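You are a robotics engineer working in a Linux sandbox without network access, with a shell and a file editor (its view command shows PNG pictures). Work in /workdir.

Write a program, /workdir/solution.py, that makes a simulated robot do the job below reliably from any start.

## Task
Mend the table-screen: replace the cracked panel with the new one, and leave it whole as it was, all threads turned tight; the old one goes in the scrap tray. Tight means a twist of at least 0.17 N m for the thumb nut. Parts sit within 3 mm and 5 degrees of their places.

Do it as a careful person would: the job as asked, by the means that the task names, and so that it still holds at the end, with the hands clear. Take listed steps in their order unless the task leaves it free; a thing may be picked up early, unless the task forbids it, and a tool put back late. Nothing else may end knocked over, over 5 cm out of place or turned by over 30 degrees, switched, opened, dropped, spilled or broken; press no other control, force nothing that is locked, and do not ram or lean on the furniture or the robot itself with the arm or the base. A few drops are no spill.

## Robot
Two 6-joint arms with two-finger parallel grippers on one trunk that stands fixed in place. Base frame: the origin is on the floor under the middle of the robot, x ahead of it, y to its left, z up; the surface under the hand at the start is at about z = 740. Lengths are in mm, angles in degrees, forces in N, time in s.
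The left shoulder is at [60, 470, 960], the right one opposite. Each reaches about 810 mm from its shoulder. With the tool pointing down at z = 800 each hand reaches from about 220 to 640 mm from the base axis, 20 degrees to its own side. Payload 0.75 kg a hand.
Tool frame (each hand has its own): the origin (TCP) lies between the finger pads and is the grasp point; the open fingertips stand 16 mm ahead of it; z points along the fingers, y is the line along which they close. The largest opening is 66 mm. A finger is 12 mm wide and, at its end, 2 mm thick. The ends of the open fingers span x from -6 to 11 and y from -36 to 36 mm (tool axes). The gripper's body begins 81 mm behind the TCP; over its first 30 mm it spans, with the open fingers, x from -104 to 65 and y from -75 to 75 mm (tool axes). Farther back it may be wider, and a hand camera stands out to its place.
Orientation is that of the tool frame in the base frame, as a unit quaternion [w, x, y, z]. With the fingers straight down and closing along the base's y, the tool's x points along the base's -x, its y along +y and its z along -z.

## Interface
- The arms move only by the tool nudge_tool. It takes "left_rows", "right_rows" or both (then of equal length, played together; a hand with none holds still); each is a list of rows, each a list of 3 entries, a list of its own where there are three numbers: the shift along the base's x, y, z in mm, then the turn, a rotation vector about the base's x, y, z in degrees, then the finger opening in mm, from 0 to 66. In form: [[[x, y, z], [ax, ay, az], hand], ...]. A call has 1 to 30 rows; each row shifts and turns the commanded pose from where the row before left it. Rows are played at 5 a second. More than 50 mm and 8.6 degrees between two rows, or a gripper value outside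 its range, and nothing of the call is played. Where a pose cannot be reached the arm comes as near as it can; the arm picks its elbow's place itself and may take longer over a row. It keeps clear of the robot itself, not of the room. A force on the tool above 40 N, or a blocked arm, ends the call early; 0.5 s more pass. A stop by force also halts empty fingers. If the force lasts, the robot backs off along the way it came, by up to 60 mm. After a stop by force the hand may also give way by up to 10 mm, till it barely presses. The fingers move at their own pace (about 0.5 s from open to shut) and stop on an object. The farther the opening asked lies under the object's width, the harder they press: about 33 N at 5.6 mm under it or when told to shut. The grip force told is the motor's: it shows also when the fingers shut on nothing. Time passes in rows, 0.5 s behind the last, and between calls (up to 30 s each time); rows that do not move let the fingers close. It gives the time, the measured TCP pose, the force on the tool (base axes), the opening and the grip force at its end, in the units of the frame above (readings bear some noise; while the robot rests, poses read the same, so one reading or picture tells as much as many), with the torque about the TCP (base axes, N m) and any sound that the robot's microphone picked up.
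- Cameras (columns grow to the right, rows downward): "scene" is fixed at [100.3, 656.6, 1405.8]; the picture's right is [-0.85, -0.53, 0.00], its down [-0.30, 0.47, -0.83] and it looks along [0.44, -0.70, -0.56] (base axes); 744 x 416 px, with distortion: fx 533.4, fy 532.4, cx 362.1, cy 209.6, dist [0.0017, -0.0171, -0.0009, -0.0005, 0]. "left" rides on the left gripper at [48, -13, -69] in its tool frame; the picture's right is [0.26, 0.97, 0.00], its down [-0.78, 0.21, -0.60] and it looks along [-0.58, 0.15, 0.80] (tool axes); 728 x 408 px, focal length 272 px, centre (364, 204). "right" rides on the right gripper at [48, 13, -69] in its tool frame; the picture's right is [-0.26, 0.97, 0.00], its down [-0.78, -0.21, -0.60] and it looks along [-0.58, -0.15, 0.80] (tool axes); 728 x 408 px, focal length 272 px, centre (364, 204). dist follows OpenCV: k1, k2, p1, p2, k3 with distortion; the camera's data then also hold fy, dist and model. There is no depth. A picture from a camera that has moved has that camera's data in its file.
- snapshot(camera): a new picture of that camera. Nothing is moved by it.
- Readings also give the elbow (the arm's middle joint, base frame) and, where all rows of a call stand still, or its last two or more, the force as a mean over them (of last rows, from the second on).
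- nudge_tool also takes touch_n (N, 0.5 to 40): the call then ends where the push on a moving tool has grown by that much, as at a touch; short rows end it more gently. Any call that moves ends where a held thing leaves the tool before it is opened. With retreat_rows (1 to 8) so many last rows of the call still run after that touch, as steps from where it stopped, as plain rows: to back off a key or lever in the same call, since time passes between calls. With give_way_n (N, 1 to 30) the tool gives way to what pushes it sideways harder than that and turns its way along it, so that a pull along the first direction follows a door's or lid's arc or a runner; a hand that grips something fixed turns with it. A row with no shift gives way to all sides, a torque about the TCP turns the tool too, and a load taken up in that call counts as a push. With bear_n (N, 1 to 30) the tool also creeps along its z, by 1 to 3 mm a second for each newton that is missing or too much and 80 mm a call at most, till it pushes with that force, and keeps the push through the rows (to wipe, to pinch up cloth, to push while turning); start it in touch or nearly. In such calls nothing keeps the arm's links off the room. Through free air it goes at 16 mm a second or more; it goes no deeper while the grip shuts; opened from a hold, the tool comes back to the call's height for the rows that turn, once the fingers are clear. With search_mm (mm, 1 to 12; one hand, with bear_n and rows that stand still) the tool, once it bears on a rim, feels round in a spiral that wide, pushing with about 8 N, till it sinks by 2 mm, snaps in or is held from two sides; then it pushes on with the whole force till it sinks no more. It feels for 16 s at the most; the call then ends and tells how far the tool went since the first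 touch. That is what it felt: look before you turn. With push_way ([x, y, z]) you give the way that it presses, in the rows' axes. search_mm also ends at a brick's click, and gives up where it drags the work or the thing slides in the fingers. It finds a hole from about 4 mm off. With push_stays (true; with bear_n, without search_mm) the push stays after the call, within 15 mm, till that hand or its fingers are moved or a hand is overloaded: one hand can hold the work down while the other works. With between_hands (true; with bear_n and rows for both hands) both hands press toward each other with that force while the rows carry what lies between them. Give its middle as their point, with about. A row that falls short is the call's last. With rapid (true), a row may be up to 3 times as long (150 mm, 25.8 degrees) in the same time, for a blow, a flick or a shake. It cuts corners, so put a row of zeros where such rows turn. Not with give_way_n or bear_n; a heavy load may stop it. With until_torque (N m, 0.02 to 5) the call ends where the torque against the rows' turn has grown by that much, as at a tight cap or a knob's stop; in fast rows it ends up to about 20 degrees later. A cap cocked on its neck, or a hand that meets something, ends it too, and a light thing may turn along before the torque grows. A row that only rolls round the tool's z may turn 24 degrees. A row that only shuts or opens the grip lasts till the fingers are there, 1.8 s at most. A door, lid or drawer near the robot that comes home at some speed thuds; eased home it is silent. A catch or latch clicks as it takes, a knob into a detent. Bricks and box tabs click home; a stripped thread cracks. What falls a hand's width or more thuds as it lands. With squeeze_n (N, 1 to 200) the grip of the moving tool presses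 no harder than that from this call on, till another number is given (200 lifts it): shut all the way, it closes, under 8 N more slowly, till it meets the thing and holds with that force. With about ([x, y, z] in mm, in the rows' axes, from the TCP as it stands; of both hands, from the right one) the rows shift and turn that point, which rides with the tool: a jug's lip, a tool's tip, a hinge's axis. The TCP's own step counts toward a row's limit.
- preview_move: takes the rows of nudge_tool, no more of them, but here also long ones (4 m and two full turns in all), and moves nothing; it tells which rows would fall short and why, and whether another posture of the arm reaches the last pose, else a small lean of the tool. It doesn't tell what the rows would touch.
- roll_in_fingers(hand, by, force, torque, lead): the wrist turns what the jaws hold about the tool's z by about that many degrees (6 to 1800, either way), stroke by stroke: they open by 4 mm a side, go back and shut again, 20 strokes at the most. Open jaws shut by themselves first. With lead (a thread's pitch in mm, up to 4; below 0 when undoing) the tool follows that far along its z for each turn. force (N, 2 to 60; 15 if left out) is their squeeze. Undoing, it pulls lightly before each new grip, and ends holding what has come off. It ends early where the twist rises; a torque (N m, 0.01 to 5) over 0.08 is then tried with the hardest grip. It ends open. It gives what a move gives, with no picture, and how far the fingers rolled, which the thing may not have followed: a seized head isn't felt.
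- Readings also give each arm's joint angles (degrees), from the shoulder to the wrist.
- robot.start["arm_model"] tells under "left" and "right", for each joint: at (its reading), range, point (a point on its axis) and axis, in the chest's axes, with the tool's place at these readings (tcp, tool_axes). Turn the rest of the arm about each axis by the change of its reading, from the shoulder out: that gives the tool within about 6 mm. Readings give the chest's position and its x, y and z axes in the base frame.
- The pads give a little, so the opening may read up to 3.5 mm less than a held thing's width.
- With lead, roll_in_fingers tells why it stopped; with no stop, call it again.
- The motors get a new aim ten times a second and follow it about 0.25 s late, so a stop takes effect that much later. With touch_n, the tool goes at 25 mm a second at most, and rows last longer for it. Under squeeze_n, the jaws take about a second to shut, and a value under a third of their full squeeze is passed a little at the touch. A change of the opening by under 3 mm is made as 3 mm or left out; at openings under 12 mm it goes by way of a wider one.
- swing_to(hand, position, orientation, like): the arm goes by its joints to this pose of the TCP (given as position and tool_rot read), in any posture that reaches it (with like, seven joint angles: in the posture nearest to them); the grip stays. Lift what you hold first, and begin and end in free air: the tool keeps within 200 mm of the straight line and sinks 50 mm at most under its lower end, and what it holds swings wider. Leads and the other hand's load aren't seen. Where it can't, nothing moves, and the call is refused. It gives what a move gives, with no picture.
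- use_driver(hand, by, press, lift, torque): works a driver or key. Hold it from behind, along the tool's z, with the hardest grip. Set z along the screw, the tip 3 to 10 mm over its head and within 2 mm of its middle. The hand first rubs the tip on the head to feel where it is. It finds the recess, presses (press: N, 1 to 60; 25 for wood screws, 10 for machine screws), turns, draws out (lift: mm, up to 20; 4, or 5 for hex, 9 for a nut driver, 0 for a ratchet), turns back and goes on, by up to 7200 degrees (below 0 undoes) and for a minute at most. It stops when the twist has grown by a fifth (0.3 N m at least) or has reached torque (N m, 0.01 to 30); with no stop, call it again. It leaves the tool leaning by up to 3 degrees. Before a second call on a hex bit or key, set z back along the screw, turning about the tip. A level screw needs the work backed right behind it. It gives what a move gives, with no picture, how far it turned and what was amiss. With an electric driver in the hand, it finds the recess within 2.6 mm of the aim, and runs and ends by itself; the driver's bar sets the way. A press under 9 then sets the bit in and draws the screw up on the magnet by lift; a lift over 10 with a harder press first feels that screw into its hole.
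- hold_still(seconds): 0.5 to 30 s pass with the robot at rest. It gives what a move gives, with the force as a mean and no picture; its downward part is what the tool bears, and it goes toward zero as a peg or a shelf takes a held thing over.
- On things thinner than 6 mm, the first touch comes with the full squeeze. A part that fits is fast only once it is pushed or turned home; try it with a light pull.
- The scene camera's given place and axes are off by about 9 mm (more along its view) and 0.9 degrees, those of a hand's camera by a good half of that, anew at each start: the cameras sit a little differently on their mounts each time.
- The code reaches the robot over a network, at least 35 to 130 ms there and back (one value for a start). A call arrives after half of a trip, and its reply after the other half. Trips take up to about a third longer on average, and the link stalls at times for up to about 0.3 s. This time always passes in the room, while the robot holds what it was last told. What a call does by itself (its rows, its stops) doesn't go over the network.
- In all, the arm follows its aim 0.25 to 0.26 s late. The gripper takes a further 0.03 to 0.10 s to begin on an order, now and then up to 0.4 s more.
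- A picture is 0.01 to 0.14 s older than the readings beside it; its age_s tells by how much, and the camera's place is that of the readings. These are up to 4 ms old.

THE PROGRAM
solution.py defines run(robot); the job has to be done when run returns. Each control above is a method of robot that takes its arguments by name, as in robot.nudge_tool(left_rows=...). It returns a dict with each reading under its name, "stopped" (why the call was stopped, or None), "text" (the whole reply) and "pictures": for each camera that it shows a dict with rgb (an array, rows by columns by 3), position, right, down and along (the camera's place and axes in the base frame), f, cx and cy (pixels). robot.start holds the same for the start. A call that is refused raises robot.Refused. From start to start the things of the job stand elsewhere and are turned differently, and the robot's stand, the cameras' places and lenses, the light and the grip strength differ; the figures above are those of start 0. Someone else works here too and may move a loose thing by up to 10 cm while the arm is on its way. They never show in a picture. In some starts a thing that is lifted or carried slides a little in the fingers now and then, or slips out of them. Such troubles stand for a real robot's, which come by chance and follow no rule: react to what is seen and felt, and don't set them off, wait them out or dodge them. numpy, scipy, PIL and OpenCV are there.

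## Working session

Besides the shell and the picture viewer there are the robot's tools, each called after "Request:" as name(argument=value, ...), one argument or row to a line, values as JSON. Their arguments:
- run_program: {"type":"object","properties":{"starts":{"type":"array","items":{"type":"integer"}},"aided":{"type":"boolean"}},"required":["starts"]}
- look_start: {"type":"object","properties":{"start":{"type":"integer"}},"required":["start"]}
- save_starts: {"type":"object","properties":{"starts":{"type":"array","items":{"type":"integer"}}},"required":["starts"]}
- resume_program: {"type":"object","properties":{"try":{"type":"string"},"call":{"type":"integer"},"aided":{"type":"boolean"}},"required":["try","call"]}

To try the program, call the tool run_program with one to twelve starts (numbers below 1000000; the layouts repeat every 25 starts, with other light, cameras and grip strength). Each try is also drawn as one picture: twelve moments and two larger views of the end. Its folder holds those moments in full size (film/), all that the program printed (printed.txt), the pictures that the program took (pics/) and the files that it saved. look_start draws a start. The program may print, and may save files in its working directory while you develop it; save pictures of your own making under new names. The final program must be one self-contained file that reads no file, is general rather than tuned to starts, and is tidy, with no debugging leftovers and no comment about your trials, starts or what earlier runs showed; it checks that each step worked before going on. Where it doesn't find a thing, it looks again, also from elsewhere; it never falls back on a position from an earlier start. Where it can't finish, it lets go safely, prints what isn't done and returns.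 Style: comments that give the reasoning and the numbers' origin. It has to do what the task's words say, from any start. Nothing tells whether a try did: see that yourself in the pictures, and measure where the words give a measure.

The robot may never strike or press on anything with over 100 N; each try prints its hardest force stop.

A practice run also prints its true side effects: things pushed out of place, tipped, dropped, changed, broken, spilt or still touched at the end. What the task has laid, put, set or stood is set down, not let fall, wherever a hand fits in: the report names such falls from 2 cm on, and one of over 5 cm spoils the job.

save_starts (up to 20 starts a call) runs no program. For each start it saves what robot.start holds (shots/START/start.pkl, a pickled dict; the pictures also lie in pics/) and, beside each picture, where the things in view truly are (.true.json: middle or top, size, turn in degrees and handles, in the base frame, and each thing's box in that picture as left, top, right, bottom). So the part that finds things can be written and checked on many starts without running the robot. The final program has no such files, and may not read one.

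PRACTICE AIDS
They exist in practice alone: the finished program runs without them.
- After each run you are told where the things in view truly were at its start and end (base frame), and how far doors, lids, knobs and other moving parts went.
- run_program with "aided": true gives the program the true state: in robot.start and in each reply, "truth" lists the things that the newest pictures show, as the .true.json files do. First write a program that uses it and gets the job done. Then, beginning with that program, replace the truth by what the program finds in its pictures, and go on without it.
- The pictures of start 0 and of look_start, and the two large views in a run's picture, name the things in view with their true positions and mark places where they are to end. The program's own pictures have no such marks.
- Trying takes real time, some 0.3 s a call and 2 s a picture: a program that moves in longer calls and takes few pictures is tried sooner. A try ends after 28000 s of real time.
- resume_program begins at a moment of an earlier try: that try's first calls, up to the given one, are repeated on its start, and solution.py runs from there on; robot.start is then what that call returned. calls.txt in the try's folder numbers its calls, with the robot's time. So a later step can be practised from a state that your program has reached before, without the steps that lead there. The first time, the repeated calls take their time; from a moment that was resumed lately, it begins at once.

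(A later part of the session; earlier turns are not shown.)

```bash
cd /workdir; cat src/d_arm.py src/e_scene.py
```

```text
# ---------------------------------------------------------------------------------------------
# Arms
# ---------------------------------------------------------------------------------------------
JOINTS = [0, 1, 3, 4, 5, 6]  # of the seven that are read; the third is fixed
# From shoulder to wrist is 606 mm with the elbow straight. The last 13 mm take 24 degrees of
# the elbow, where the arm is no longer to be steered finely.
REACH = 593.0


class Friction:
    """How far each joint stops short of its aim: a sag by its load, and friction against its way.

    The lag is the sum of five terms, each with a factor that a Kalman filter learns: the load,
    the way, the way times the load, and two more that hold only near the present posture.
    """
    HALF = np.array([0.17, 0.75, 0.4, 0.2, 0.2, 0.22])  # usual friction, in degrees of lag

    def __init__(self):
        self.factors = np.zeros((6, 5))
        self.factors[:, 1] = self.HALF
        self.factors[1:3, 0] = 0.6
        self.cov = np.array([np.diag(np.square(half * np.array([1, 0.4, 0.3, 0.3, 0.1]))) for half in self.HALF])

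    @staticmethod
    def terms(load, way):
        return np.c_[load, way, way * np.abs(load), np.ones(6), way]

    def lag(self, load, way):
        return (self.terms(load, way) * self.factors).sum(1)

    def forget(self, travel):
        """What holds near one posture fades over some 20 degrees of travel."""
        kept = np.exp(-travel / 20)
        fade = np.array([1, 1, 1, kept, kept])
        self.factors *= fade
        self.cov *= np.outer(fade, fade)
        self.cov += (1.01 - kept ** 2) * self.HALF[:, None, None] ** 2 * np.diag([0, 0, 0, 0.2, 0.1]) ** 2

    def learn(self, load, way, lag, moved):
        terms = self.terms(load, way)
        miss = np.clip(lag - self.lag(load, way), -1, 1)
        for j in np.flatnonzero(way):
            if abs(moved[j]) < 0.01:
                miss[j] += 0.15 * way[j] * self.HALF[j]  # it has not moved: the friction is still higher
            gain = self.cov[j] @ terms[j] / (terms[j] @ self.cov[j] @ terms[j] + 0.1 ** 2)
            self.factors[j] += gain * miss[j]
            self.cov[j] -= np.outer(gain, terms[j] @ self.cov[j])


class Arm:
    """One arm. Joint readings are off by constant offsets, which the Scene learns from pictures.

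    Each joint also stops short of its aim by its friction, up to a degree (8 mm at the hand).
    The arm keeps track of its aim and of that lag both ways, and aims beyond by just as much.
    """

    def __init__(self, robot, name):
        start = robot.start
        model = start["arm_model"][name]
        chest = pose(start["chest position"], np.array(start["chest axes"]).T)
        self.robot, self.name = robot, name
        self.side = 1 if name == "left" else -1
        self.axes = np.array(model["axis"])[JOINTS] @ chest[:3, :3].T
        self.axes /= norm(self.axes, axis=1)[:, None]
        self.pivots = apply(chest, np.array(model["point"])[JOINTS])
        self.at = np.array(model["at"])[JOINTS]
        self.limits = np.array(model["range"])[JOINTS]
        self.rest = chest @ pose(model["tcp"], Rotation.from_matrix(np.array(model["tool_axes"]).T).as_matrix())
        self.shoulder = self.pivots[1]
        self.hand_length = norm(self.rest[:3, 3] - self.pivots[4])
        self.spin = np.sign(self.axes[5] @ self.rest[:3, 2])  # the last joint's way about the tool's z
        self.offsets = np.zeros(6)
        self.slack = np.eye(4)  # what the offsets leave unexplained at this posture
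        self.travel = 0.0       # joint travel since the last picture
        self.read(start)
        self.camera = Camera(start["pictures"][name], self.forward(self.q)[0])
        self.opening = 66.0
        self.friction = Friction()
        self.aim, self.command = self.q.copy(), self.forward(self.q)[0]

    # -- geometry --

    def forward(self, q):
        """The tool's pose at these joint angles, and its twist for a degree of each joint."""
        frame, axes, pivots = np.eye(4), [], []
        for axis, pivot, spin in zip(self.axes, self.pivots, turn(self.axes * (q - self.at)[:, None])):
            axes.append(frame[:3, :3] @ axis)
            pivots.append(frame[:3, :3] @ pivot + frame[:3, 3])
            frame = frame @ pose(pivot - spin @ pivot, spin)
        tool = frame @ self.rest
        return tool, np.r_[np.array(axes).T, np.cross(axes, tool[:3, 3] - np.array(pivots)).T * RAD]

    def stretch(self, tool):
        return norm(tool[:3, 3] - self.hand_length * tool[:3, 2] - self.shoulder)

    def solve(self, tool, seed):
        """The joint angles nearest to the seed that give this pose, or None."""
        if self.stretch(tool) > REACH + 10:
            return None
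        q = np.array(seed, float)
        scale = np.array([4, 4, 4, 1, 1, 1.0])
        for _ in range(60):
            now, slopes = self.forward(q)
            miss = between(now, tool) * scale
            if norm(miss) < 0.01:
                return q
            slopes = slopes * scale[:, None]
            step = np.linalg.solve(slopes.T @ slopes + 0.01 * np.eye(6), slopes.T @ miss)
            q += step * min(1, 15 / np.abs(step).max())
        return None

    def posture(self, tool, seed=None):
        """Joint readings that put the tool truly there, clear of the joints' limits, or None."""
        if seed is None:
            # Elbow up and wrist bent down, with the waist turned to the wrist.
            wrist = tool[:3, 3] - self.hand_length * tool[:3, 2] - self.shoulder
            waist = np.degrees(np.arctan2(wrist[1], wrist[0])) * self.axes[0, 2]
            seed = [waist, 20, 70, 0, 80, 0]
            seed[5] = np.clip(between(self.forward(seed)[0], tool)[:3] @ tool[:3, 2] * self.spin, -150, 150)
        q = self.solve(tool @ inv(self.slack), seed + self.offsets)
        if q is None:
            return None
        q -= self.offsets
        if abs(q[5]) > 180:
            q[5] = wrap(q[5])
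        inside = (q > self.limits[:, 0] + 2).all() and (q < self.limits[:, 1] - 2).all()
        return q if inside else None

    def tool_at(self, q):
        return self.forward(q + self.offsets)[0] @ self.slack

    def world(self):
        return self.tool_at(self.q)

    def read(self, reply):
        def get(key):
            return np.array(reply[self.name + "_" + key], float)
        # Angles are told to 0.1 degree, the place to 0.1 mm: together they are finer than either.
        told = pose(get("position"), Rotation.from_quat(np.roll(get("tool_rot"), -1)).as_matrix())
        q = get("joint angles")[JOINTS]
        tool, slopes = self.forward(q)
        weight = np.array([0.25, 0.25, 0.25, 0.1, 0.1, 0.1])
        q += np.linalg.solve(slopes.T @ (slopes * weight[:, None]) + np.eye(6),
                             slopes.T @ (weight * between(tool, told)))
        if hasattr(self, "q"):
            self.travel += norm((q - self.q) * [1, 1, 1, 1, 1, 0.3])
        self.q = q
        self.width, self.squeeze = float(get("grip_width")), float(get("grasp_force"))
        self.twist = float(get("torque") @ told[:3, 2])

    # -- motion --

    def loads(self, q):
        """Gravity's torque on each joint, as a share of about the most that it can be."""
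        tool, slopes = self.forward(q)
        sink = slopes[5] / RAD + np.cross(slopes[:3].T, -0.6 * self.hand_length * tool[:3, 2])[:, 2]
        return sink / [530, 530, 300, 80, 80, 80]

    def row_to(self, aim, opening):
        """The row that takes the command to this aim. The robot rounds shifts to 0.1 mm."""
        step = between(self.command, self.forward(aim)[0])
        shift, spin = np.round(step[3:], 1), np.round(step[:3], 2)
        self.command = pose(self.command[:3, 3] + shift, turn(spin) @ self.command[:3, :3])
        self.aim, self.opening = np.array(aim), opening
        return [shift.tolist(), spin.tolist(), float(opening)]

    def send(self, aims, opening=None, **options):
        """Play joint aims, one a row."""
        opening = self.opening if opening is None else opening
        aims = [part for last, aim in zip([self.aim] + aims, aims) for part in self.split(last, aim)]
        for k in range(0, len(aims), 30):
            rows = [self.row_to(aim, opening) for aim in aims[k:k + 30]]
            reply = self.robot.nudge_tool(**{self.name + "_rows": rows}, **options)
            self.read(reply)
            if reply["stopped"]:
                # A stop leaves the robot's aim unknown; a swing to where the arm is sets it anew.
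                self.swing(self.at_ease())
                raise Trouble(f"the {self.name} arm was {reply['stopped']}")

    def swing(self, q):
        """Go to these joint readings by swing_to, which makes the robot's aim known."""
        told = self.forward(q)[0]
        quaternion = np.roll(Rotation.from_matrix(told[:3, :3]).as_quat(), 1)
        self.read(self.robot.swing_to(hand=self.name, position=told[:3, 3].tolist(),
                                      orientation=quaternion.tolist(), like=np.insert(q, 2, 0).tolist()))
        self.aim, self.command = np.array(q), told

    def follow(self, path, learn=True, ease=True):
        """Go through these joint readings, one a row. Then ease the joints, or else keep pushing."""
        before = self.q.copy()
        steps = np.diff([before] + list(path), axis=0)
        # A joint that has under 0.04 degrees to go (0.3 mm at the hand) is left alone.
        live = np.abs(np.array(path) - before).max(0) > 0.04
        way, aims = np.zeros(6), []
        for k, q in enumerate(path):
            ahead = steps[k:k + 2].sum(0)
            way = np.where(live & (np.abs(ahead) > 0.003), np.sign(ahead), way)
            lag = self.friction.lag(self.loads(q), way)
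            if k == 0 and len(path) > 1:
                aims.append(before + lag)  # the first row only takes up the friction
            aims.append(q + lag)
        pull, load = aims[-1], self.loads(path[-1])
        aims += [pull, path[-1] + self.friction.lag(load, 0 * way) if ease else pull]
        self.send(aims)
        if np.abs(self.q - path[-1]).max() > 6:
            self.swing(self.at_ease())
            raise Trouble(f"the {self.name} arm fell short")
        self.friction.forget(norm(self.q - before))
        if learn:
            self.friction.learn(load, way, pull - self.q, self.q - before)

    def split(self, start, aim):
        """Aims that lead on to this one by steps within a row's 50 mm and 8.6 degrees."""
        step = between(self.forward(start)[0], self.forward(aim)[0])
        only_rolls = norm((aim - start)[:5]) < 1e-6
        if norm(step[:3]) < (23.5 if only_rolls else 8.5) and norm(step[3:]) < 49:
            return [aim]
        middle = (start + aim) / 2
        return self.split(start, middle) + self.split(middle, aim)

    @staticmethod
    def paced(count):
        """Fractions of the way for so many full rows, with a gentle start and end."""
        pace = np.array([1.0] if count <= 1 else [0.5] + [1.0] * (count - 1) + [0.5, 0.2])
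        return np.cumsum(pace) / pace.sum()

    def trace(self, tools, **manner):
        """Take the tool through these poses, one a row."""
        path = [self.q]
        for tool in tools:
            path.append(self.posture(tool, path[-1]))
            if path[-1] is None or np.abs(path[-1] - path[-2]).max() > 60:
                raise Trouble(f"the {self.name} arm can't reach {np.round(tool[:3, 3])}")
        self.follow(path[1:], **manner)

    def line(self, goal, speed=100.0, **manner):
        """Move the tool in a straight line (speed in mm/s)."""
        here = self.world()
        step = between(here, goal)
        count = int(np.ceil(5 * max(norm(step[3:]) / speed, norm(step[:3]) / 30)))
        self.trace([pose(here[:3, 3] + part * step[3:], turn(part * step[:3]) @ here[:3, :3])
                    for part in self.paced(count)], **manner)

    def joint_path(self, start, stop, speed=200.0):
        """Rows from one posture to another by the joints, which keeps them inside their limits."""
        here = self.tool_at(start)
        step = between(here, self.tool_at(stop))
        rows = max(5 * norm(step[3:]) / speed, norm(step[:3]) / 7.5, np.abs(stop - start).max() / 7.5)
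        path = []
        for part in self.paced(int(np.ceil(rows))):
            q = start + (stop - start) * part
            # Where the hand doesn't turn, it is mostly close to something, and goes straight.
            straight = None if norm(step[:3]) > 1 else self.posture(shifted(here, part * step[3:]), q)
            path.append(q if straight is None else straight)
        return path

    def settle(self, goal, within=0.8, tries=3):
        """Correct till the tool is at the goal. Returns how far off it stays.

        A small move ends about 1 mm from its aim, by chance, so it is simply made again.
        """
        for k in range(tries + 1):
            miss = between(self.world(), goal)
            off = max(norm(miss[3:] * [1, 1, 0.6]), 1.2 * norm(miss[:3]))
            if off < within or k == tries:
                return off
            self.line(goal, 30)

    def at_ease(self):
        """The aim at which the joints stay where they are, and push on nothing."""
        return self.q + self.friction.lag(self.loads(self.q), np.zeros(6))

    def relax(self):
        self.send([self.at_ease()])

    def grip(self, opening, force=None):
        self.send([self.aim], opening, **({} if force is None else {"squeeze_n": force}))

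    def roll(self, to):
        """Turn the last joint alone, so that friction holds the rest of the arm where it is."""
        start, by = self.aim.copy(), to - self.aim[5]
        count = max(1, int(np.ceil(abs(by) / 23)))
        self.send([start + [0, 0, 0, 0, 0, by * (k + 1) / count] for k in range(count)])
# ---------------------------------------------------------------------------------------------
# What is where: one Kalman filter over both arms' errors and the poses of all things
# ---------------------------------------------------------------------------------------------
# How far the joints' readings are off (the wrist's most), and what a constant offset leaves
# unexplained at the tool from one posture to the next. Both were measured with the cameras.
OFFSET_DOUBT = [1.5, 1.2, 1.5, 3.5, 3.0, 3.5]
SLACK_DOUBT = [0.3, 0.3, 0.25, 0.9, 0.9, 0.9]
# Things that are in place show 0.7 to 1.0 of their outline, misplaced ones under 0.5. A nut on the
# table may show less, as its shadow has its colour, but nothing else there could pass for it.
SURE, SURE_OF_NUT = 0.6, 0.45


def on_table(shift, yaw):
    """Doubt about a thing that stands upright on the table."""
    return [0.1, 0.1, yaw, shift, shift, 0.3]


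class Thing:
    """A rigid thing. Its pose is kept in the frame of what bears it: table, hand or stand."""

    def __init__(self, name, shape, rest=None, yaws=range(0, 180, 9)):
        self.name, self.shape = name, shape
        self.rest = np.eye(4) if rest is None else rest  # its pose on the table, but for place and turn
< truncated lines 307-340 >
...self.things if other is not thing and other.rides_on(thing)]

    def put(self, thing, parent, where, doubt):
        """Start a thing's pose anew, in its parent's frame."""
        block = slice(self.slot[thing], self.slot[thing] + 6)
        self.cov[block], self.cov[:, block] = 0, 0
        thing.parent, thing.pose = parent, where
        self.loosen(thing, doubt)

    def hand_over(self, thing, parent, doubt):
        where = thing.world()
        self.put(thing, parent, where if parent is None else inv(parent.world()) @ where, doubt)

    def loosen(self, thing, doubt):
        """A thing may have moved by about so much, in its own axes."""
        block = slice(self.slot[thing], self.slot[thing] + 6)
        self.cov[block, block] += np.diag(np.square(doubt))

    def age(self):
        """The farther an arm has moved, the less its last picture says about its slack."""
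        for arm in self.arms:
            kept = np.exp(-arm.travel / 40)
            block = slice(self.slot[arm] + 6, self.slot[arm] + 12)
            self.cov[block] *= kept
            self.cov[:, block] *= kept
            self.cov[block, block] += (1 - kept ** 2) * np.diag(np.square(SLACK_DOUBT))
            arm.slack = twisted(np.eye(4), kept * between(np.eye(4), arm.slack))
            arm.travel = 0.0

    def sway(self, frame):
        """The twist (base frame) of an arm's tool or a thing for each entry of the state."""
        if frame is None:
            return np.zeros((6, len(self.cov)))
        at, where = self.slot[frame], frame.world()
        if isinstance(frame, Thing):
            out = self.sway(frame.parent)
            out[:, at:at + 6] = carry(where)
        else:
            out = self.sway(None)
            tool, slopes = frame.forward(frame.q + frame.offsets)
            out[:, at:at + 6] = carry(pose(tool[:3, 3])) @ slopes
            out[:, at + 6:at + 12] = carry(where)
        return out

    def state(self):
        return ([(arm.offsets, arm.slack) for arm in self.arms], [thing.pose for thing in self.things])

    def set_state(self, state, change):
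        for arm, (offsets, slack) in zip(self.arms, state[0]):
            at = self.slot[arm]
            arm.offsets, arm.slack = offsets + change[at:at + 6], twisted(slack, change[at + 6:at + 12])
        for thing, where in zip(self.things, state[1]):
            at = self.slot[thing]
            thing.pose = None if where is None else twisted(where, change[at:at + 6])

    def shoot(self, arm):
        picture = self.robot.snapshot(camera=arm.name)["pictures"][arm.name]
        return Shot(arm.camera, picture["rgb"], arm.width)

    def outline(self, arm, shot, things):
        """The outline of these things in the picture, and for each of its points the thing."""
        eye = inv(arm.world() @ arm.camera.mount)
        owners, solids = [], []
        for thing in self.things:
            if thing.placed() and thing.shape[0].paint != NOTHING:
                frame = eye @ thing.world()
                owners += [thing] * len(thing.shape)
                solids += [(prism, frame) for prism in thing.shape]
        wanted = [k for k, thing in enumerate(owners) if thing in things and solids[k][0].trust]
        for other in self.arms:
            if other is not arm:
                solids += [(prism, eye @ other.world()) for prism in gripper_shape(round(other.width))]
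        outline = Outline(shot, solids, wanted)
        return outline, np.array([things.index(owners[k]) for k in outline.solid], int)

    def relative(self, arm, thing):
        """The thing's twist as the arm's camera sees it, for each entry of the state."""
        return carry(inv(arm.world() @ arm.camera.mount)) @ (self.sway(thing) - self.sway(arm))

    def seek(self, arm, shot, thing, things, near):
        """The change of state that lays a thing's outline best on its paint, within the doubt."""
        outline, _ = self.outline(arm, shot, [other for other in things if other.rides_on(thing)])
        if len(outline.points) < 5:
            return np.zeros(len(self.cov))
        pick = np.linspace(0, len(outline.points) - 1, min(120, len(outline.points))).astype(int)
        points, normals, paints = outline.points[pick], outline.normals[pick], outline.paint[pick]
        weight = (outline.sign * outline.weight)[pick] / outline.weight[pick].sum()
        middle = pose(points.mean(0))
        view = carry(inv(middle)) @ self.relative(arm, thing)
        doubt = view @ self.cov @ view.T + 1e-6 * np.eye(6)
        slope = arm.camera.slope(points, normals) @ carry(middle)
        best, spread = np.zeros(6), 1.5 * doubt
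        if near:
            # The thing lies on its paint already; just its depth and its turn are still open.
            spread = inv(inv(spread) + np.diag(1 / np.array([8, 8, 8, 12, 12, 30.0]) ** 2))
        for _ in range(6):
            # Candidates are drawn closer and closer round the best, on less and less blur.
            blur = np.sqrt(np.mean(((slope @ spread) * slope).sum(1)))
            if blur < 1.2:
                break
            twists = self.random.multivariate_normal(best, spread, 2500)
            moved = np.einsum("kij,nj->kni", turn(twists[:, :3]), points - middle[:3, 3])
            pixels = arm.camera.pixel(moved + middle[:3, 3] + twists[:, None, 3:])
            score = -0.004 * ((twists @ inv(doubt)) * twists).sum(1)
            width = np.clip(blur / 6, 1.0, 4.0)
            for paint in np.unique(paints):
                soft, these = cv2.GaussianBlur(shot.paint[paint], (0, 0), width), paints == paint
                at, way = pixels[:, these], (1.5 + width) * normals[these]
                score += (sample(soft, at - way) - sample(soft, at + way)) * shot.free(at, 0) @ weight[these]
            top = twists[np.argsort(-score)[:25]]
            best, spread = top[:3].mean(0), 0.7 * np.cov(top.T) + 0.05 * spread
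        return self.cov @ view.T @ np.linalg.solve(doubt, best)

    def fit(self, arm, shot, things, near=False):
        """Fit the things' outlines to a picture. If it doesn't bear them out, nothing is changed."""
        self.age()
        start, change = self.state(), np.zeros(len(self.cov))
        for thing in things:
            if not any(thing is not other and thing.rides_on(other) for other in things):
                change += self.seek(arm, shot, thing, things, near)
                self.set_state(start, change)
        known = inv(self.cov)
        for reach in (6, 4, 2.5, 2, 2):
            outline, owner = self.outline(arm, shot, things)
            if not len(owner):
                break
            way, found = shot.find_edges(outline, reach)
            slope = arm.camera.slope(outline.points, outline.normals)
            rows = np.zeros((len(way), len(change)))
            for k, thing in enumerate(things):
                rows[owner == k] = slope[owner == k] @ self.relative(arm, thing)
            step = np.zeros(len(change))
            for _ in range(3):
                # Edges are found to 0.2 px, but errors of the shapes are common to many points,
                # so each counts as 0.7 px; and points far off the fit count less and less.
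                miss = way - rows @ step
                trust = found * outline.weight / 0.7 ** 2 / (1 + (3 * miss / reach) ** 2)
                gained = rows.T @ (rows * trust[:, None])
                step = np.linalg.solve(known + gained, rows.T @ (trust * way) - known @ change)
            change += step
            self.set_state(start, change)
        self.shares = {thing: 0.0 for thing in things}
        self.seen = {thing: 0.0 for thing in things}
        share = 0.0
        if len(owner):
            borne = outline.weight * found * (np.abs(way - rows @ step) < 1.2)
            # Less than about 25 px of outline says too little to call a thing found.
            for k, thing in enumerate(things):
                self.seen[thing] = outline.weight[owner == k].sum()
                self.shares[thing] = borne[owner == k].sum() / max(self.seen[thing], 5)
            share = borne.sum() / max(outline.weight.sum(), 5)
        self.surprise = np.sqrt(change @ known @ change)
        fits = share > (SURE_OF_NUT if all(thing.shape[0].paint == BRASS for thing in things) else SURE)
        if fits:
            self.cov = inv(known + gained)
            self.cov = (self.cov + self.cov.T) / 2
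        else:
            self.set_state(start, 0 * change)
        self.share = share
        return fits

    def look(self, arm, *things):
        """Take a picture and fit these things, with all that rides on them. True if they fit."""
        self.shot = self.shoot(arm)
        return self.fit(arm, self.shot, [other for thing in things for other in self.group(thing)])

    def covered(self, arm, shot, things):
        """The pixels behind the hand's own fingers, the other gripper or one of these things."""
        eye, mask = inv(arm.world() @ arm.camera.mount), shot.mask.copy()
        for prism, frame in self.solids(things, [other for other in self.arms if other is not arm]):
            points = apply(eye @ frame, np.r_[prism.corners, prism.points])
            points = points[points[:, 2] > 15]
            if len(points) > 2:
                cv2.fillConvexPoly(mask, cv2.convexHull(np.int32(arm.camera.pixel(points))), 1)
        return cv2.dilate(mask, np.ones((5, 5), np.uint8))

    def note_table(self, arm, shot):
        """Enter into the map where the picture shows bare table, and where something else."""
        points = apply(inv(arm.world() @ arm.camera.mount), self.cells)
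        pixels = arm.camera.pixel(points)
        seen = shot.free(pixels) & (points[..., 2] > 20) & (norm(points, axis=2) < 650)
        seen &= sample(self.covered(arm, shot, self.things), pixels) == 0
        # The median wipes out specks of paint, which are up to 8 mm wide.
        wood = cv2.medianBlur(np.uint8(255 * shot.paint[WOOD]), 13) / 255
        self.bare[seen] = sample(wood, pixels)[seen]

    def guess(self, arm, shot, thing, places):
        """Try a thing at all these places on the table: where do its paints agree best?

        Gives the pose, the area that agrees (pixels) and the share of it that is in view there.
        """
        eye = inv(arm.world() @ arm.camera.mount)
        places = places[np.abs(arm.camera.pixel(apply(eye, places)) / arm.camera.size - 0.5).max(1) < 0.6]
        places = places[places[:, 0] > TABLE_FRONT + thing.breadth]
        if not len(places):
            return None, 0.0, 0.0
        before = thing.parent, thing.pose
        thing.parent, thing.pose = None, thing.rest
        group = self.group(thing)
        patches = [(prism.paint, *prism.patches(self.random), frame)
                   for prism, frame in self.solids(group) if prism.trust]
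        thing.parent, thing.pose = before
        points = np.concatenate([apply(frame, at) for _, at, _, frame in patches])
        areas = np.concatenate([area @ frame[:3, :3].T for _, _, area, frame in patches])
        paints = np.concatenate([[paint] * len(at) for paint, at, _, _ in patches])
        # A pixel counts for its own paint, and against where it has none of the group's paints.
        alien = 1 - np.max([shot.paint[paint] for paint in set(paints)], 0)
        free = 1 - self.covered(arm, shot, [])
        free[[0, -1]], free[:, [0, -1]] = 0, 0
        open_to_it = free * (1 - self.covered(arm, shot, [other for other in self.things if other not in group]))
        maps = np.zeros((OTHER,) + free.shape, np.float32)
        for paint in set(paints):
            maps[paint] = cv2.GaussianBlur(shot.paint[paint] - alien, (0, 0), 2) * open_to_it
        if points[:, 2].max() < 35:
            # Round a low thing its paint has to end, or else any wide dark patch would do as the tray.
            angles = np.arange(40) * 9 * RAD
            ring = np.c_[np.cos(angles), np.sin(angles), 0 * angles]
            ring *= (np.abs(points).max(0) * 1.2 + 8) / np.abs(ring).max(1, keepdims=True)
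            points, paints = np.r_[points, ring], np.r_[paints, [NOTHING] * len(ring)]
            areas = np.r_[areas, np.tile(UP * np.maximum(areas[:, 2], 0).sum() / len(ring), (len(ring), 1))]
            maps[NOTHING] = cv2.GaussianBlur(alien - 1, (0, 0), 2) * free
        origins, best = apply(eye, places), (None, 0.0, 0.0)
        for yaw in thing.yaws:
            axes = eye[:3, :3] @ turn(UP * yaw)
            at = np.float32(origins[:, None] + points @ axes.T)
            size = np.maximum(-(at * (areas @ axes.T)).sum(2), 0) / np.maximum(at[..., 2], 50) ** 3
            column, row = np.int32(np.clip(arm.camera.pixel(at) + 0.5, 0, arm.camera.size - 1)).T
            scores = (maps[paints[:, None], row, column] * size.T).sum(0) * arm.camera.f ** 2
            k = scores.argmax()
            if scores[k] > best[1]:
                best = (upright(*places[k], yaw) @ thing.rest, scores[k],
                        np.average(free[row[:, k], column[:, k]], weights=size[k] * (paints != NOTHING)))
        return best

    def confirm(self, arm, shot, thing, where):
        """Fit a thing that was guessed to rest there on the table. True if it does."""
        before = thing.parent, thing.pose, self.cov.copy()
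        self.put(thing, None, where, [0.01] * 6)
        block = slice(self.slot[thing], self.slot[thing] + 6)
        axes = carry(pose(axes=where[:3, :3].T))
        self.cov[block, block] += axes @ np.diag(np.square(on_table(30, 10))) @ axes.T
        if self.fit(arm, shot, self.group(thing), near=True):
            return True
        thing.parent, thing.pose, self.cov = before
        return False

    def solids(self, things, arms=()):
        """All prisms of these things and grippers, each with its pose."""
        out = [(prism, thing.world()) for thing in things if thing.placed() for prism in thing.shape]
        return out + [(prism, arm.world()) for arm in arms for prism in gripper_shape(round(arm.width))]


def clearance(moving, fixed, enough=40.0):
    """About the least gap between two sets of solids; below 0 where they meet."""
    least = enough
    if not fixed:
        return least
    middles = np.array([apply(frame, prism.middle) for prism, frame in fixed])
    radii = np.array([prism.radius for prism, _ in fixed])
    for prism, frame in moving:
        apart = norm(middles - apply(frame, prism.middle), axis=1) - radii - prism.radius
        for k in np.flatnonzero(apart < least):
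            other, other_frame = fixed[k]
            relative = inv(other_frame) @ frame
            # One face of the other prism with all corners well beyond it settles the matter.
            if (apply(relative, prism.corners) @ other.normals.T - other.levels).min(0).max() < least:
                least = min(least, other.gap(apply(relative, prism.points)).min(),
                            prism.gap(apply(inv(relative), other.points)).min())
    return least
```

```bash
cd /workdir; sed -n 18,60p src/e_scene.py; cat src/f_work.py
```

```text
class Thing:
    """A rigid thing. Its pose is kept in the frame of what bears it: table, hand or stand."""

    def __init__(self, name, shape, rest=None, yaws=range(0, 180, 9)):
        self.name, self.shape = name, shape
        self.rest = np.eye(4) if rest is None else rest  # its pose on the table, but for place and turn
        self.yaws = yaws                                 # the turns that look different
        corners = np.concatenate([prism.corners for prism in shape])
        self.middle = (corners.min(0) + corners.max(0)) / 2
        self.breadth = np.ptp(corners, axis=0)[:2].min() / 2
        self.parent, self.pose = None, None

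    def world(self):
        return self.pose if self.parent is None else self.parent.world() @ self.pose

    def placed(self):
        return self.pose is not None and (not isinstance(self.parent, Thing) or self.parent.placed())

    def root(self):
        """The thing that rests on the table or in a hand and bears this one, or this one itself."""
        return self.parent.root() if isinstance(self.parent, Thing) else self

    def rides_on(self, other):
        return other in (self, self.parent) or (isinstance(self.parent, Thing) and self.parent.rides_on(other))


class Scene:
    def __init__(self, robot, arms, things):
        self.robot, self.arms, self.things = robot, arms, things
        self.slot = {arm: 12 * k for k, arm in enumerate(arms)}
        self.slot.update({thing: 12 * len(arms) + 6 * k for k, thing in enumerate(things)})
        self.cov = np.diag(np.square((OFFSET_DOUBT + SLACK_DOUBT) * len(arms) + [1.0] * 6 * len(things)))
        self.random = np.random.default_rng(0)
        self.cells = np.stack(np.meshgrid(np.arange(150, 700, 10.0), np.arange(-700, 800, 10.0), TABLE,
                                          indexing="ij"), -1)[:, :, 0]
        self.bare = np.zeros(self.cells.shape[:2], np.float32)  # where bare table has been seen

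    def group(self, thing):
        """The thing, and all that rides on it."""
        return [thing] + [other for other in self.things if other is not thing and other.rides_on(thing)]

    def put(self, thing, parent, where, doubt):
        """Start a thing's pose anew, in its parent's frame."""
# ---------------------------------------------------------------------------------------------
# Looking, travelling, picking and placing
# ---------------------------------------------------------------------------------------------
def eye_pose(camera, target, heading, pitch, distance):
    """The tool's pose that has the target 20 degrees over the picture's middle, clear of the fingers."""
    sight = turn(UP * heading) @ turn([0, pitch, 0])
    axes = sight @ turn([0, -20, 0]) @ np.array([[0, 0, 1], [1, 0, 0], [0, 1, 0]])
    return pose(target - distance * sight[:, 0], axes) @ inv(camera.mount)


def room(tool, load, obstacles):
    """The least gap round a hand's solids (tool frame) at this pose, the table included."""
    moving = [(prism, tool @ frame) for prism, frame in load]
    lowest = min(apply(frame, prism.corners)[:, 2].min() for prism, frame in moving)
    return min(clearance(moving, obstacles), lowest - TABLE)


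def hand(opening):
    return [(prism, np.eye(4)) for prism in gripper_shape(round(opening))]


def table_grid(middle, half, step=10.0):
    """Places on the table round a point, as far as the arms can reach."""
    x, y = np.meshgrid(*(np.arange(m - h, m + h + 1, step) for m, h in zip(middle, half)))
    return np.c_[x.ravel(), y.ravel(), np.full(x.size, TABLE)][x.ravel() < 650]


class Worker:
    """The two arms among the things."""

    def __init__(self, robot, things):
        self.arms = [Arm(robot, "left"), Arm(robot, "right")]
        self.scene = Scene(robot, self.arms, things)

    def other(self, arm):
        return self.arms[arm is self.arms[0]]

    def held(self, arm):
        return next((thing for thing in self.scene.things if thing.parent is arm), None)

    def by_nearness(self, point):
        return sorted(self.arms, key=lambda arm: norm(arm.shoulder - point))

    # -- travelling --

    def load(self, arm):
        things = [thing for thing in self.scene.things if thing.rides_on(arm)]
        to_tool = inv(arm.world())
        return hand(arm.width) + [(prism, to_tool @ frame) for prism, frame in self.scene.solids(things)]

    def obstacles(self, arm, *but):
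        things = [thing for thing in self.scene.things if not any(map(thing.rides_on, (arm, *but)))]
        return self.scene.solids(things, [self.other(arm)]) + [(PLATFORM, np.eye(4))]

    @staticmethod
    def home(arm):
        """High up on the arm's own side, out of the other arm's way."""
        return pose((240, 330 * arm.side, 1080), DOWN)

    @staticmethod
    def raised(arm, tool, by):
        """The pose so much higher, drawn toward the shoulder as far as the reach demands."""
        tool = shifted(tool, UP * by)
        for _ in range(20):
            if arm.stretch(tool) > REACH:
                inward = (arm.shoulder - tool[:3, 3]) * [1, 1, 0]
                tool = shifted(tool, 10 * inward / norm(inward))
        return tool

    def route(self, arm, goal):
        """A path to the goal that keeps 25 mm from everything (less only over its ends), or None."""
        here, load, obstacles = arm.world(), self.load(arm), self.obstacles(arm)
        ends = [(tool[:3, 3], room(tool, load, obstacles) - 3) for tool in (here, goal)]

        def clear(q):
            tool = arm.tool_at(q)
            need = min(25, *(gap + 0.15 * norm((tool[:3, 3] - place) * [1, 1, 0.1]) for place, gap in ends))
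            return room(tool, load, obstacles) >= need

        def exits(tool):
            """Ways out of a tight spot: up, or first toward the robot, or first back along the fingers."""
            starts = [[], [shifted(tool, (-50, 0, 0))], [tool @ pose(-UP * 50)]]
            ways = [start + [self.raised(arm, (start or [tool])[0], by)] * (by > 0)
                    for start in starts for by in (0, 60, 170)]
            ways = [[arm.posture(stop) for stop in way] for way in ways]
            return [way for way in ways if all(q is not None for q in way)]

        def length(stops):
            return sum(15 + norm((b - a) * [1, 1, 1, 0.3, 0.3, 0.1]) for a, b in zip([arm.q] + stops, stops))

        end = arm.posture(goal)
        if end is None:
            return None
        ways = [out + middle + over[::-1] + [end] for out in exits(here) for over in exits(goal)
                for middle in ([], [arm.posture(self.home(arm))])]
        legs = {}
        for stops in sorted(ways, key=length):
            path = [arm.q]
            for start, stop in zip([arm.q] + stops, stops):
                key = (*start, *stop)
                if key not in legs:
                    leg = arm.joint_path(start, stop)
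                    free = all(clear(q) and clear((q + last) / 2) for q, last in zip(leg, [start] + leg))
                    legs[key] = leg if free else None
                if legs[key] is None:
                    break
                path += legs[key]
            else:
                return path[1:]
        return None

    def travel(self, arm, goal):
        path = self.route(arm, goal)
        if path is None:
            raise Trouble(f"the {arm.name} arm has no free way to {np.round(goal[:3, 3])}")
        arm.follow(path)

    def retire(self, arm):
        if norm(between(arm.world(), self.home(arm))) > 30:
            self.travel(arm, self.home(arm))

    # -- looking --

    def face(self, arm, target, heading=0.0, pitch=52.0, distance=340.0, keep_out=()):
        """Take the hand to where it sees the target as nearly like this as it can. False if nowhere."""
        load, obstacles = self.load(arm), self.obstacles(arm) + list(keep_out)
        changes = product((0, 15, -15, 30, -30, 50, -50, 75, -75), (0, 10, -10, 22), (0, 50, -50, 110))
        for change in sorted(changes, key=lambda c: norm(np.divide(c, (25, 12, 60)))):
            tool = eye_pose(arm.camera, target, *np.add((heading, pitch, distance), change))
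            if (arm.stretch(tool) < REACH and room(tool, load, obstacles) > 35
                    and arm.posture(tool) is not None):
                path = self.route(arm, tool)
                if path is not None:
                    arm.follow(path)
                    return True
        return False

    @staticmethod
    def good_side(thing):
        """The heading from which to look at a thing: a thin plate shows best from 45 degrees."""
        return wrap(yaw_of(thing.world()) + 45, 90) if thing.breadth < 5 else 0.0

    def spot(self, arm, thing, near=None):
        """Seek a thing on the table from where the hand is. Gives its likely place and if it is sure."""
        shot = self.scene.shoot(arm)
        places = table_grid((420, 0), (220, 650), 14) if near is None else table_grid(near[:2], (140, 140))
        where, area, shown = self.scene.guess(arm, shot, thing, places)
        if area < 60:
            return None, False
        found = shown > 0.85 and self.scene.confirm(arm, shot, thing, where)
        if found:
            self.scene.note_table(arm, shot)
        return apply(thing.world() if found else where, thing.middle), found

    def search(self, thing):
        """Find a thing on the table: where it is thought to be, and else along the whole table."""
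        hint, aims = None, []
        if thing.placed():
            hint, heading = apply(thing.world(), thing.middle), self.good_side(thing)
            aims = [(hint, wrap(heading + more, 135)) for more in (0, 45, -45)]
        thing.parent = thing.pose = None
        aims += [(np.array([400, y, TABLE + 50]), 0) for y in (0, 250, -250, 450, -450)]
        for count, (target, heading) in enumerate(aims):
            arms = sorted(self.by_nearness(target), key=lambda arm: self.held(arm) is not None)
            near = hint if count == 0 else None
            # What is glimpsed at a picture's edge is then looked at squarely.
            for _ in range(2):
                arm = next((arm for arm in arms if self.make_way(arm) and self.face(arm, target, heading)), None)
                if arm is None:
                    break
                near, found = self.spot(arm, thing, near)
                if found and norm(near - target) < 90:
                    return arm
                thing.pose = None
                if near is None:
                    break
                target = near
        raise Trouble(f"the {thing.name} is nowhere to be seen")

    def make_way(self, arm):
        """Send the other arm home, if it is free to go."""
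        if self.held(self.other(arm)) is None:
            self.retire(self.other(arm))
        return True

    def see(self, arm, *things):
        """Look at these things and at all that they stand on. Raises Trouble if they aren't there."""
        roots = list(dict.fromkeys(thing.root() for thing in things))
        if not self.scene.look(arm, *roots):
            raise Trouble(f"the {' or the '.join(root.name for root in roots)} isn't seen where it should be")

    def locate(self, arm, thing, distance=300.0):
        """Make sure of where a thing is, with this arm if it can, as someone may have moved it."""
        root = thing.root()
        self.make_way(arm)
        if root.placed():
            self.scene.loosen(root, on_table(3, 2))
            if (self.face(arm, apply(root.world(), root.middle), self.good_side(root), distance=distance)
                    and self.scene.look(arm, root)):
                self.scene.note_table(arm, self.scene.shot)
                return
        self.search(root)
        self.make_way(arm)

    # -- picking and placing --

    def reach_round(self, arm, thing, grip, opening, heights):
        """Bring the open fingers down round a thing, looking at it from each of these heights."""
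        self.make_way(arm)
        arm.grip(opening)
        for count, height in enumerate(heights):
            goal = thing.world() @ grip @ pose(-UP * height)
            if count == 0:
                self.travel(arm, goal)
            else:
                arm.line(goal, 60)
            self.scene.loosen(thing.root(), on_table(2, 1))
            self.see(arm, thing)
        arm.line(thing.world() @ grip, 40)
        arm.settle(thing.world() @ grip, 1.0)

    def clasp(self, arm, thing, width, force=200):
        """Shut the fingers on a thing, which reads up to 3.5 mm thinner than it is."""
        arm.grip(0, force)
        if not width - 4.5 < arm.width < width + 2:
            raise Trouble(f"the fingers shut to {arm.width} mm on the {thing.name}")

    def take(self, arm, thing, grip):
        """From now on, reckon the pose of a thing in the fingers from the hand's."""
        self.scene.hand_over(thing, arm, [1, 1, 1, 1, 1, 1])
        # The pads centre the thing between them and turn it square to themselves.
        twist = turn_of(thing.pose[:3, :3] @ grip[:3, :3]) * [0, 1, 0]
        thing.pose = pose(apply(thing.pose, grip[:3, 3]) * [1, 0, 1], turn(twist)) @ inv(grip)

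    def bring(self, arm, where):
        """The tool's pose that has the held thing there."""
        return where @ inv(self.held(arm).pose)

    def rise(self, arm, by, speed=80.0):
        arm.line(shifted(arm.world(), UP * by), speed, learn=self.held(arm) is None)

    @staticmethod
    def back_off(arm, by):
        arm.line(arm.world() @ pose(-UP * by), 80)

    def bare_gap(self):
        """For each cell of the table's map, the way to the nearest one that isn't known to be bare."""
        return 10 * cv2.distanceTransform(np.uint8(self.scene.bare > 0.5), cv2.DIST_L2, 5) - 5

    def on_bare(self, gaps, points):
        cell = (points[..., :2] - self.scene.cells[0, 0, :2]) / 10
        return map_coordinates(gaps, np.moveaxis(cell, -1, 0), order=1)
```

```bash
cd /workdir; sed -n 1,330p src/g_job.py
```

```text
# ---------------------------------------------------------------------------------------------
# The job
# ---------------------------------------------------------------------------------------------
FINGERTIP = np.array([3.5, 0, TIP])  # the middle of the shut fingers' ends
NUT_GRIP = pose((0, 0, TIP + 3.5), DOWN)  # fingertips just under the nut's twelve-sided head
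NUT_WIDE, RAIL_WIDE, POST_WIDE, PANEL_WIDE = 25.0, 24.0, 21.5, 6.0
NUT_OPEN, RAIL_OPEN, PANEL_OPEN = 36, 44, 30
NUT_FREE = 158.0  # six turns of 1 mm over the rail the nut leaves the thread
STROKE = 168.0    # the last joint turns this far either way
# The twist read at a tight nut: the task's 0.17 N m, 0.04 for the wrist's own friction, 0.04 for the
# hand's weight on the nut, and a margin. The fingers only slip round the nut at about 0.55.
TIGHT = 0.32


def edge_grips(height, offsets, leans):
    """Grips across an upright plate with the fingertips at this height, the most upright first.

    The hand leans within the plate's plane, which gives it up to 100 mm more reach. Its camera
    is kept on the upper side.
    """
    choices = sorted(product(offsets, leans, (1, -1)), key=lambda c: 1.5 * c[0] + c[1])
    return [pose((0, side * offset, height), turn([-side * lean, 0, 0]) @ turn(UP * 90 * side) @ DOWN)
            @ pose(-FINGERTIP) for offset, lean, side in choices]


RAIL_GRIPS = edge_grips(3.5, (0,), (0, 10, 20, 30))
POST_GRIPS = edge_grips(95, (79,), (60, 70))
PANEL_GRIPS = edge_grips(PANEL_HIGH - 25, (0, 15, 30), (0, 10, 20, 30))
PANEL_OUT = POST_TOP - BASE_TOP  # the panel is out of its grooves when it has risen so far
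RAIL_OUT = STUD_TOP - POST_TOP   # and the rail off the studs
HALF_TURN = upright(0, 0, 0, 180)


class Job(Worker):
    def __init__(self, robot):
        self.stand = Thing("screen", stand_shape(), yaws=range(-81, 90, 9))
        self.rail = Thing("rail", rail_shape())
        self.nuts = [Thing(f"{side} thumb nut", nut_shape(), yaws=[0]) for side in ("left", "right")]
        self.old = Thing("cracked panel", panel_shape())
        self.new = Thing("new panel", panel_shape(), pose(UP * HOLDER_FLOOR), range(0, 180, 6))
        self.holder = Thing("holder", holder_shape())
        self.tray = Thing("scrap tray", tray_shape())
        self.leaflet = Thing("leaflet", leaflet_shape())
        super().__init__(robot, [self.stand, self.rail, *self.nuts, self.old, self.new,
                                 self.holder, self.tray, self.leaflet])
        self.seats = {self.rail: pose(UP * POST_TOP), self.old: pose(UP * BASE_TOP), self.new: pose(UP * BASE_TOP),
                      self.nuts[0]: pose((0, STUD_Y, RAIL_TOP)), self.nuts[1]: pose((0, -STUD_Y, RAIL_TOP))}
        for thing in (self.rail, self.old, *self.nuts):
            self.scene.put(thing, self.stand, self.seats[thing], [0.1, 0.1, 0.1, 0.3, 0.3, 0.15])
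        self.scene.put(self.holder, self.new, np.eye(4), [0.01] * 6)
        self.screen_home, self.surveyed, self.tight = None, False, set()

    # -- survey --

    def calibrate(self):
        """Find each camera's true mount from its own fingers, seen wide and half open."""
        start = self.scene.robot.start
        for arm in self.arms:
            shots = [(start["pictures"][arm.name]["rgb"], arm.width)]
            arm.swing(arm.posture(self.home(arm)))
            for opening in (24, 50):
                arm.grip(opening)
                shots.append((self.scene.robot.snapshot(camera=arm.name)["pictures"][arm.name]["rgb"], arm.width))
            arm.grip(66)
            arm.camera.calibrate(shots)

    def survey(self):
        scene, stand = self.scene, self.stand
        first = self.search(stand)
        scene.put(self.leaflet, None, stand.world(), [0.01] * 6)
        # Each arm sees the screen from two sides, which tells how far its joints' readings are off.
        # These pictures also show the bare table before the screen, and where to seek the rest.
        hints = {self.tray: (0, None), self.new: (0, None)}
        for arm in (first, self.other(first)):
            for aim, heading, pitch in (((-90, 0, 40), -80 * arm.side, 50), (stand.middle, 0, 70)):
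                self.make_way(arm)
                if self.face(arm, apply(stand.world(), aim), heading, pitch, 360) and scene.look(arm, stand):
                    scene.note_table(arm, scene.shot)
                    for thing, (best, _) in hints.items():
                        where, area, shown = scene.guess(arm, scene.shot, thing, table_grid((420, 0), (220, 650), 16))
                        if area * shown > best:
                            hints[thing] = area * shown, where
        self.screen_home = stand.world()
        scene.put(self.leaflet, None, self.screen_home, [0.01] * 6)
        for thing, (_, where) in hints.items():
            thing.pose = where
            self.search(thing)
        # Wherever the screen stands, there is table.
        scene.bare[stand.shape[0].gap(apply(inv(stand.world()), scene.cells + UP * 10)) < 25] = 1
        self.surveyed = True

    # -- reach --

    def strain(self):
        """How far the arms have to stretch at most, for the nuts and the panels' ways out and in."""
        top = self.stand.world() @ pose(UP * (POST_TOP + 14))
        arms = [self.by_nearness(thing.world()[:3, 3])[0] for thing in (self.tray, self.holder)]
        return max([min(arm.stretch(top @ grip) for grip in PANEL_GRIPS) for arm in arms]
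                   + [self.nut_arm(nut).stretch(self.over_stud(nut)) for nut in self.nuts])

    def parking_plan(self):
        """Places for the parts that are still to come off or are in a hand, or None.

        Where room is scarce, the long rail has to have the first pick.
        """
        hands = {}
        for thing in (*self.nuts, self.rail):
            if thing.parent in self.arms:
                hands[thing] = thing.parent, inv(thing.pose) if thing is self.rail else NUT_GRIP
            elif thing.parent is self.old.parent is self.stand:
                hands[thing] = self.rail_hand() if thing is self.rail else (self.nut_arm(thing), NUT_GRIP)
        for order in (list(hands), list(hands)[::-1]):
            plan, taken = {}, []
            for thing in order:
                arm, grip = hands[thing]
                where = plan[thing] = self.parking(arm, thing, grip, taken)
                if where is None:
                    break
                taken += [(prism, where) for prism in thing.shape]
                taken += [(prism, where @ grip) for prism in gripper_shape(RAIL_OPEN) if prism.middle[2] > 0]
            else:
                return plan
        return None

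    def choose(self, thing, grips, places, opening, arms=None, but=()):
        """The first arm and grip that can have a thing at all these poses, with room for the hand."""
        for arm in arms or self.by_nearness(places[0][:3, 3]):
            obstacles = self.scene.solids([other for other in self.scene.things
                                           if not any(map(other.rides_on, (thing, *but, *self.arms)))])
            for spare, grip in product((25, 0), grips):
                tools = [place @ grip for place in places]
                if (all(arm.stretch(tool) < REACH - spare for tool in tools)
                        and all(arm.posture(tool) is not None for tool in tools)
                        and all(room(tool, hand(opening), obstacles) > 2 for tool in tools)):
                    return arm, grip
        raise Trouble(f"no grip on the {thing.name} is within reach")

    def place_for_screen(self, suits):
        """The nearest place on the table to which the screen can slide and at which it suits."""
        stand, here, gaps = self.stand, self.stand.world(), self.bare_gap()
        others = self.scene.solids([thing for thing in self.scene.things
                                    if not thing.rides_on(stand) and thing is not self.leaflet])
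        places = [shifted(self.screen_home, shift) for shift in product(range(-160, 21, 10), range(-100, 101, 10), [0])]
        try:
            for where in [here] + sorted(places, key=lambda where: norm((where - here)[:3, 3])):
                stand.pose = where
                way = [(stand.shape[2], shifted(where, part * (here - where)[:3, 3])) for part in (0, 0.25, 0.5, 0.75)]
                if suits() and (where is here or (self.on_bare(gaps, apply(where, [(-30, 0, 0)]))[0] > 10
                                                  and clearance(way, others, 6) >= 6)):
                    return where
        finally:
            stand.pose = here
        raise Trouble("there is no place where the arms reach all of the screen")

    def slide_screen(self, where, arms):
        """Take the screen by a post and slide it to this place. The hand keeps hold of it."""
        stand = self.stand
        for arm in arms:
            with suppress(Trouble):
                own_side = [grip for grip in POST_GRIPS if grip[1, 3] * arm.side > 0]
                _, grip = self.choose(stand, own_side, [stand.world(), where], RAIL_OPEN, [arm])
                break
        else:
            raise Trouble("no post of the screen is within reach")
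        self.locate(arm, stand)
        self.reach_round(arm, stand, grip, RAIL_OPEN, (50,))
        self.clasp(arm, stand, POST_WIDE)
        self.take(arm, stand, grip)
        # Only the place and the turn about the vertical are changed, so the base stays flat.
        for _ in range(3):
            here = stand.world()
            slide = upright(*where[:2, 3], 0, yaw_of(where)) @ inv(upright(*here[:2, 3], 0, yaw_of(here)))
            way = (where - here)[:3, 3] * [1, 1, 0]
            if norm(way) < 5 and abs(yaw_of(slide)) < 5:
                break
            # The screen's drag holds the soft arm back, so it is aimed 4 mm beyond.
            arm.line(shifted(slide @ arm.world(), 4 * way / max(norm(way), 5)), 30, learn=False)
            self.scene.loosen(stand, on_table(1, 2))
            self.see(arm, stand)
            log('slid', short(stand.world()), 'to', short(where))
        arm.relax()
        return arm

    def move_screen(self, where):
        self.leave(self.slide_screen(where, self.by_nearness(self.tray.world()[:3, 3])))

    def draw_near(self):
        """Bring the screen to where the arms reach all of it, and have room to park its parts."""
        self.move_screen(self.place_for_screen(lambda: self.strain() < REACH - 8 and self.parking_plan() is not None))

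    def leave(self, arm):
        """Let go of a thing that stands on the table, back off and see that it stands there."""
        thing = self.held(arm)
        where = thing.world()
        arm.relax()
        arm.grip(RAIL_OPEN)
        self.scene.put(thing, None, upright(*where[:2, 3], TABLE, yaw_of(where)), on_table(3, 2))
        self.back_off(arm, 50)
        self.see(arm, thing)

    def parking(self, arm, thing, grip, taken):
        """The best pose on bare table at which this hand can set a thing down, or None."""
        scene, gaps = self.scene, self.bare_gap()
        # Beyond the tray the table may end, and a wooden floor looks just like it.
        x, y = scene.cells[..., 0], scene.cells[..., 1]
        places = scene.cells[(gaps > 15) & (x < self.screen_home[0, 3] + 30)
                             & (y > self.tray.world()[1, 3]) & (y < self.holder.world()[1, 3] + 170)]
        others = [other for other in scene.things if other is not thing and other.parent not in self.arms]
        obstacles = scene.solids(others) + taken + [(PLATFORM, np.eye(4))]
        outline = np.concatenate([prism.points[::12] for prism in thing.shape] + [apply(grip, [(3, 25, TIP), (3, -25, TIP)])])
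        palm = np.array(list(product(np.linspace(-104, 65, 6), np.linspace(-75, 75, 6), [-81])))
        options = []
        for yaw in (0, 90, 180, -90) if thing is self.rail else range(0, 360, 45):
            # All places are first judged at once, by a few points of the thing and the hand.
            turned = upright(0, 0, 0, yaw)
            wrist = apply(turned @ grip, (0, 0, -arm.hand_length)) + UP * 60
            edge = self.on_bare(gaps, places[:, None] + apply(turned, outline)).min(1)
            fit = np.flatnonzero((edge > 6) & (norm(places + wrist - arm.shoulder, axis=1) < REACH - 10))
            points = places[fit, None] + apply(turned, np.r_[outline, apply(grip, palm)])
            free = np.min([prism.gap(apply(inv(frame), points)).min(1) for prism, frame in obstacles], 0)
            cost = (norm(places[fit] - thing.world()[:3, 3], axis=1)
                    + 8 * np.maximum(20 - edge[fit], 0) + 8 * np.maximum(25 - free, 0))
            options += [(cost[k], *places[fit[k]], yaw) for k in np.flatnonzero(free > 10)]
        for _, *place in sorted(options):
            where = upright(*place)
            solids = [(prism, where) for prism in thing.shape] + [(prism, where @ grip) for prism in gripper_shape(RAIL_OPEN)]
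            if clearance(solids, obstacles, 10) >= 10 and arm.posture(where @ grip) is not None:
                return where
        return None

    def park(self, arm):
        thing = self.held(arm)
        if thing in self.nuts:
            thing.pose = pose(thing.pose[:3, 3], inv(NUT_GRIP)[:3, :3])  # a round thing has no turn of its own
        plan = self.parking_plan()
        if plan is None:
            raise Trouble(f"there is no bare place for the {thing.name}")
        where = plan[thing]
        log('park at', short(where))
        self.travel(arm, shifted(self.bring(arm, where), UP * 45))
        arm.line(shifted(self.bring(arm, where), UP * 8), 60)
        # The soft arm presses with only 3 N when it is told to go 10 mm too deep.
        arm.line(shifted(self.bring(arm, where), -UP * 10), 25, learn=False)
        log('touch at', short(thing.world()))
        if thing.world()[2, 3] < TABLE - 6:
            self.scene.bare[norm(self.scene.cells - where[:3, 3], axis=2) < 60] = 0
            self.rise(arm, 55)
            raise Trouble(f"there is no table under the {thing.name}")
        self.leave(arm)

    # -- nuts --

    def nut_pose(self, arm, nut):
        """The grip on a nut with the hand turned as it is."""
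        return upright(*nut.world()[:3, 3], yaw_of(arm.world() @ pose(axes=DOWN))) @ NUT_GRIP

    def nut_height(self, nut):
        return (inv(self.stand.world()) @ nut.world())[2, 3]

    def over_stud(self, nut):
        """The hand's pose with the nut 12 mm over the tip of its stud."""
        return self.stand.world() @ shifted(self.seats[nut], UP * 25) @ NUT_GRIP

    def nut_arm(self, nut):
        return min(self.arms, key=lambda arm: arm.stretch(self.over_stud(nut)))

    def wind_back(self, arm, nut, way):
        """Open, turn the hand back for a stroke this way round, and centre it on the nut anew."""
        arm.grip(NUT_OPEN)
        arm.roll(-way * STROKE)
        # Each stroke drags the light screen along by about 1 mm and half a degree.
        self.scene.loosen(self.stand, on_table(2, 2))
        self.scene.loosen(nut, [0, 0, 0, 0.1, 0.1, 1])
        self.see(arm, nut)
        arm.settle(self.nut_pose(arm, nut), 0.9)

    def unscrew(self, nut):
        arm = self.nut_arm(nut)
        way = -arm.spin
        self.locate(arm, nut)
        self.reach_round(arm, nut, NUT_GRIP, NUT_OPEN, (30,))
        for count in range(14):
            self.wind_back(arm, nut, way)
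            free = self.nut_height(nut) > NUT_FREE - 1 and count >= 6
            log('stroke', count, '%.2f' % self.nut_height(nut), short(self.stand.pose))
            self.clasp(arm, nut, NUT_WIDE, 200 if self.nut_height(nut) < RAIL_TOP + 0.5 else 12)
            arm.roll(way * STROKE)
            if free:
                break
        else:
            raise Trouble(f"the {nut.name} doesn't come off")
        self.clasp(arm, nut, NUT_WIDE)
        self.scene.put(nut, arm, inv(NUT_GRIP), [1.5, 1.5, 0.01, 1, 1, 1.5])
        self.rise(arm, 19, 30)
        self.see(arm, nut, self.stand)
        return arm

    # -- rail and panels --

    def rail_hand(self):
        where = self.stand.world() @ self.seats[self.rail]
        return self.choose(self.rail, RAIL_GRIPS, [where, shifted(where, UP * 55)], RAIL_OPEN, but=self.nuts)

    def lift_rail(self):
        rail = self.rail
        arm, grip = self.rail_hand()
        self.locate(arm, rail)
        self.reach_round(arm, rail, grip, RAIL_OPEN, (50,))
        self.clasp(arm, rail, RAIL_WIDE)
        self.take(arm, rail, grip)
        self.rise(arm, 45, 30)
        self.see(arm, rail, self.stand)
        return arm

    def pull_old(self):
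        old = self.old
        where = old.world()
        arms = self.by_nearness(self.tray.world()[:3, 3])[:1]
        arm, grip = self.choose(old, PANEL_GRIPS, [where, shifted(where, UP * (PANEL_OUT + 12))], PANEL_OPEN, arms)
        self.locate(arm, self.tray)
        self.locate(arm, old)
        self.reach_round(arm, old, grip, PANEL_OPEN, (50,))
        self.clasp(arm, old, PANEL_WIDE)
        self.take(arm, old, grip)
        self.rise(arm, PANEL_OUT + 12, 40)
        return arm

    def laying(self, arm, low, slope, flip):
        """The tool's poses for laying the held panel in the tray with the fingers at this slope.
```

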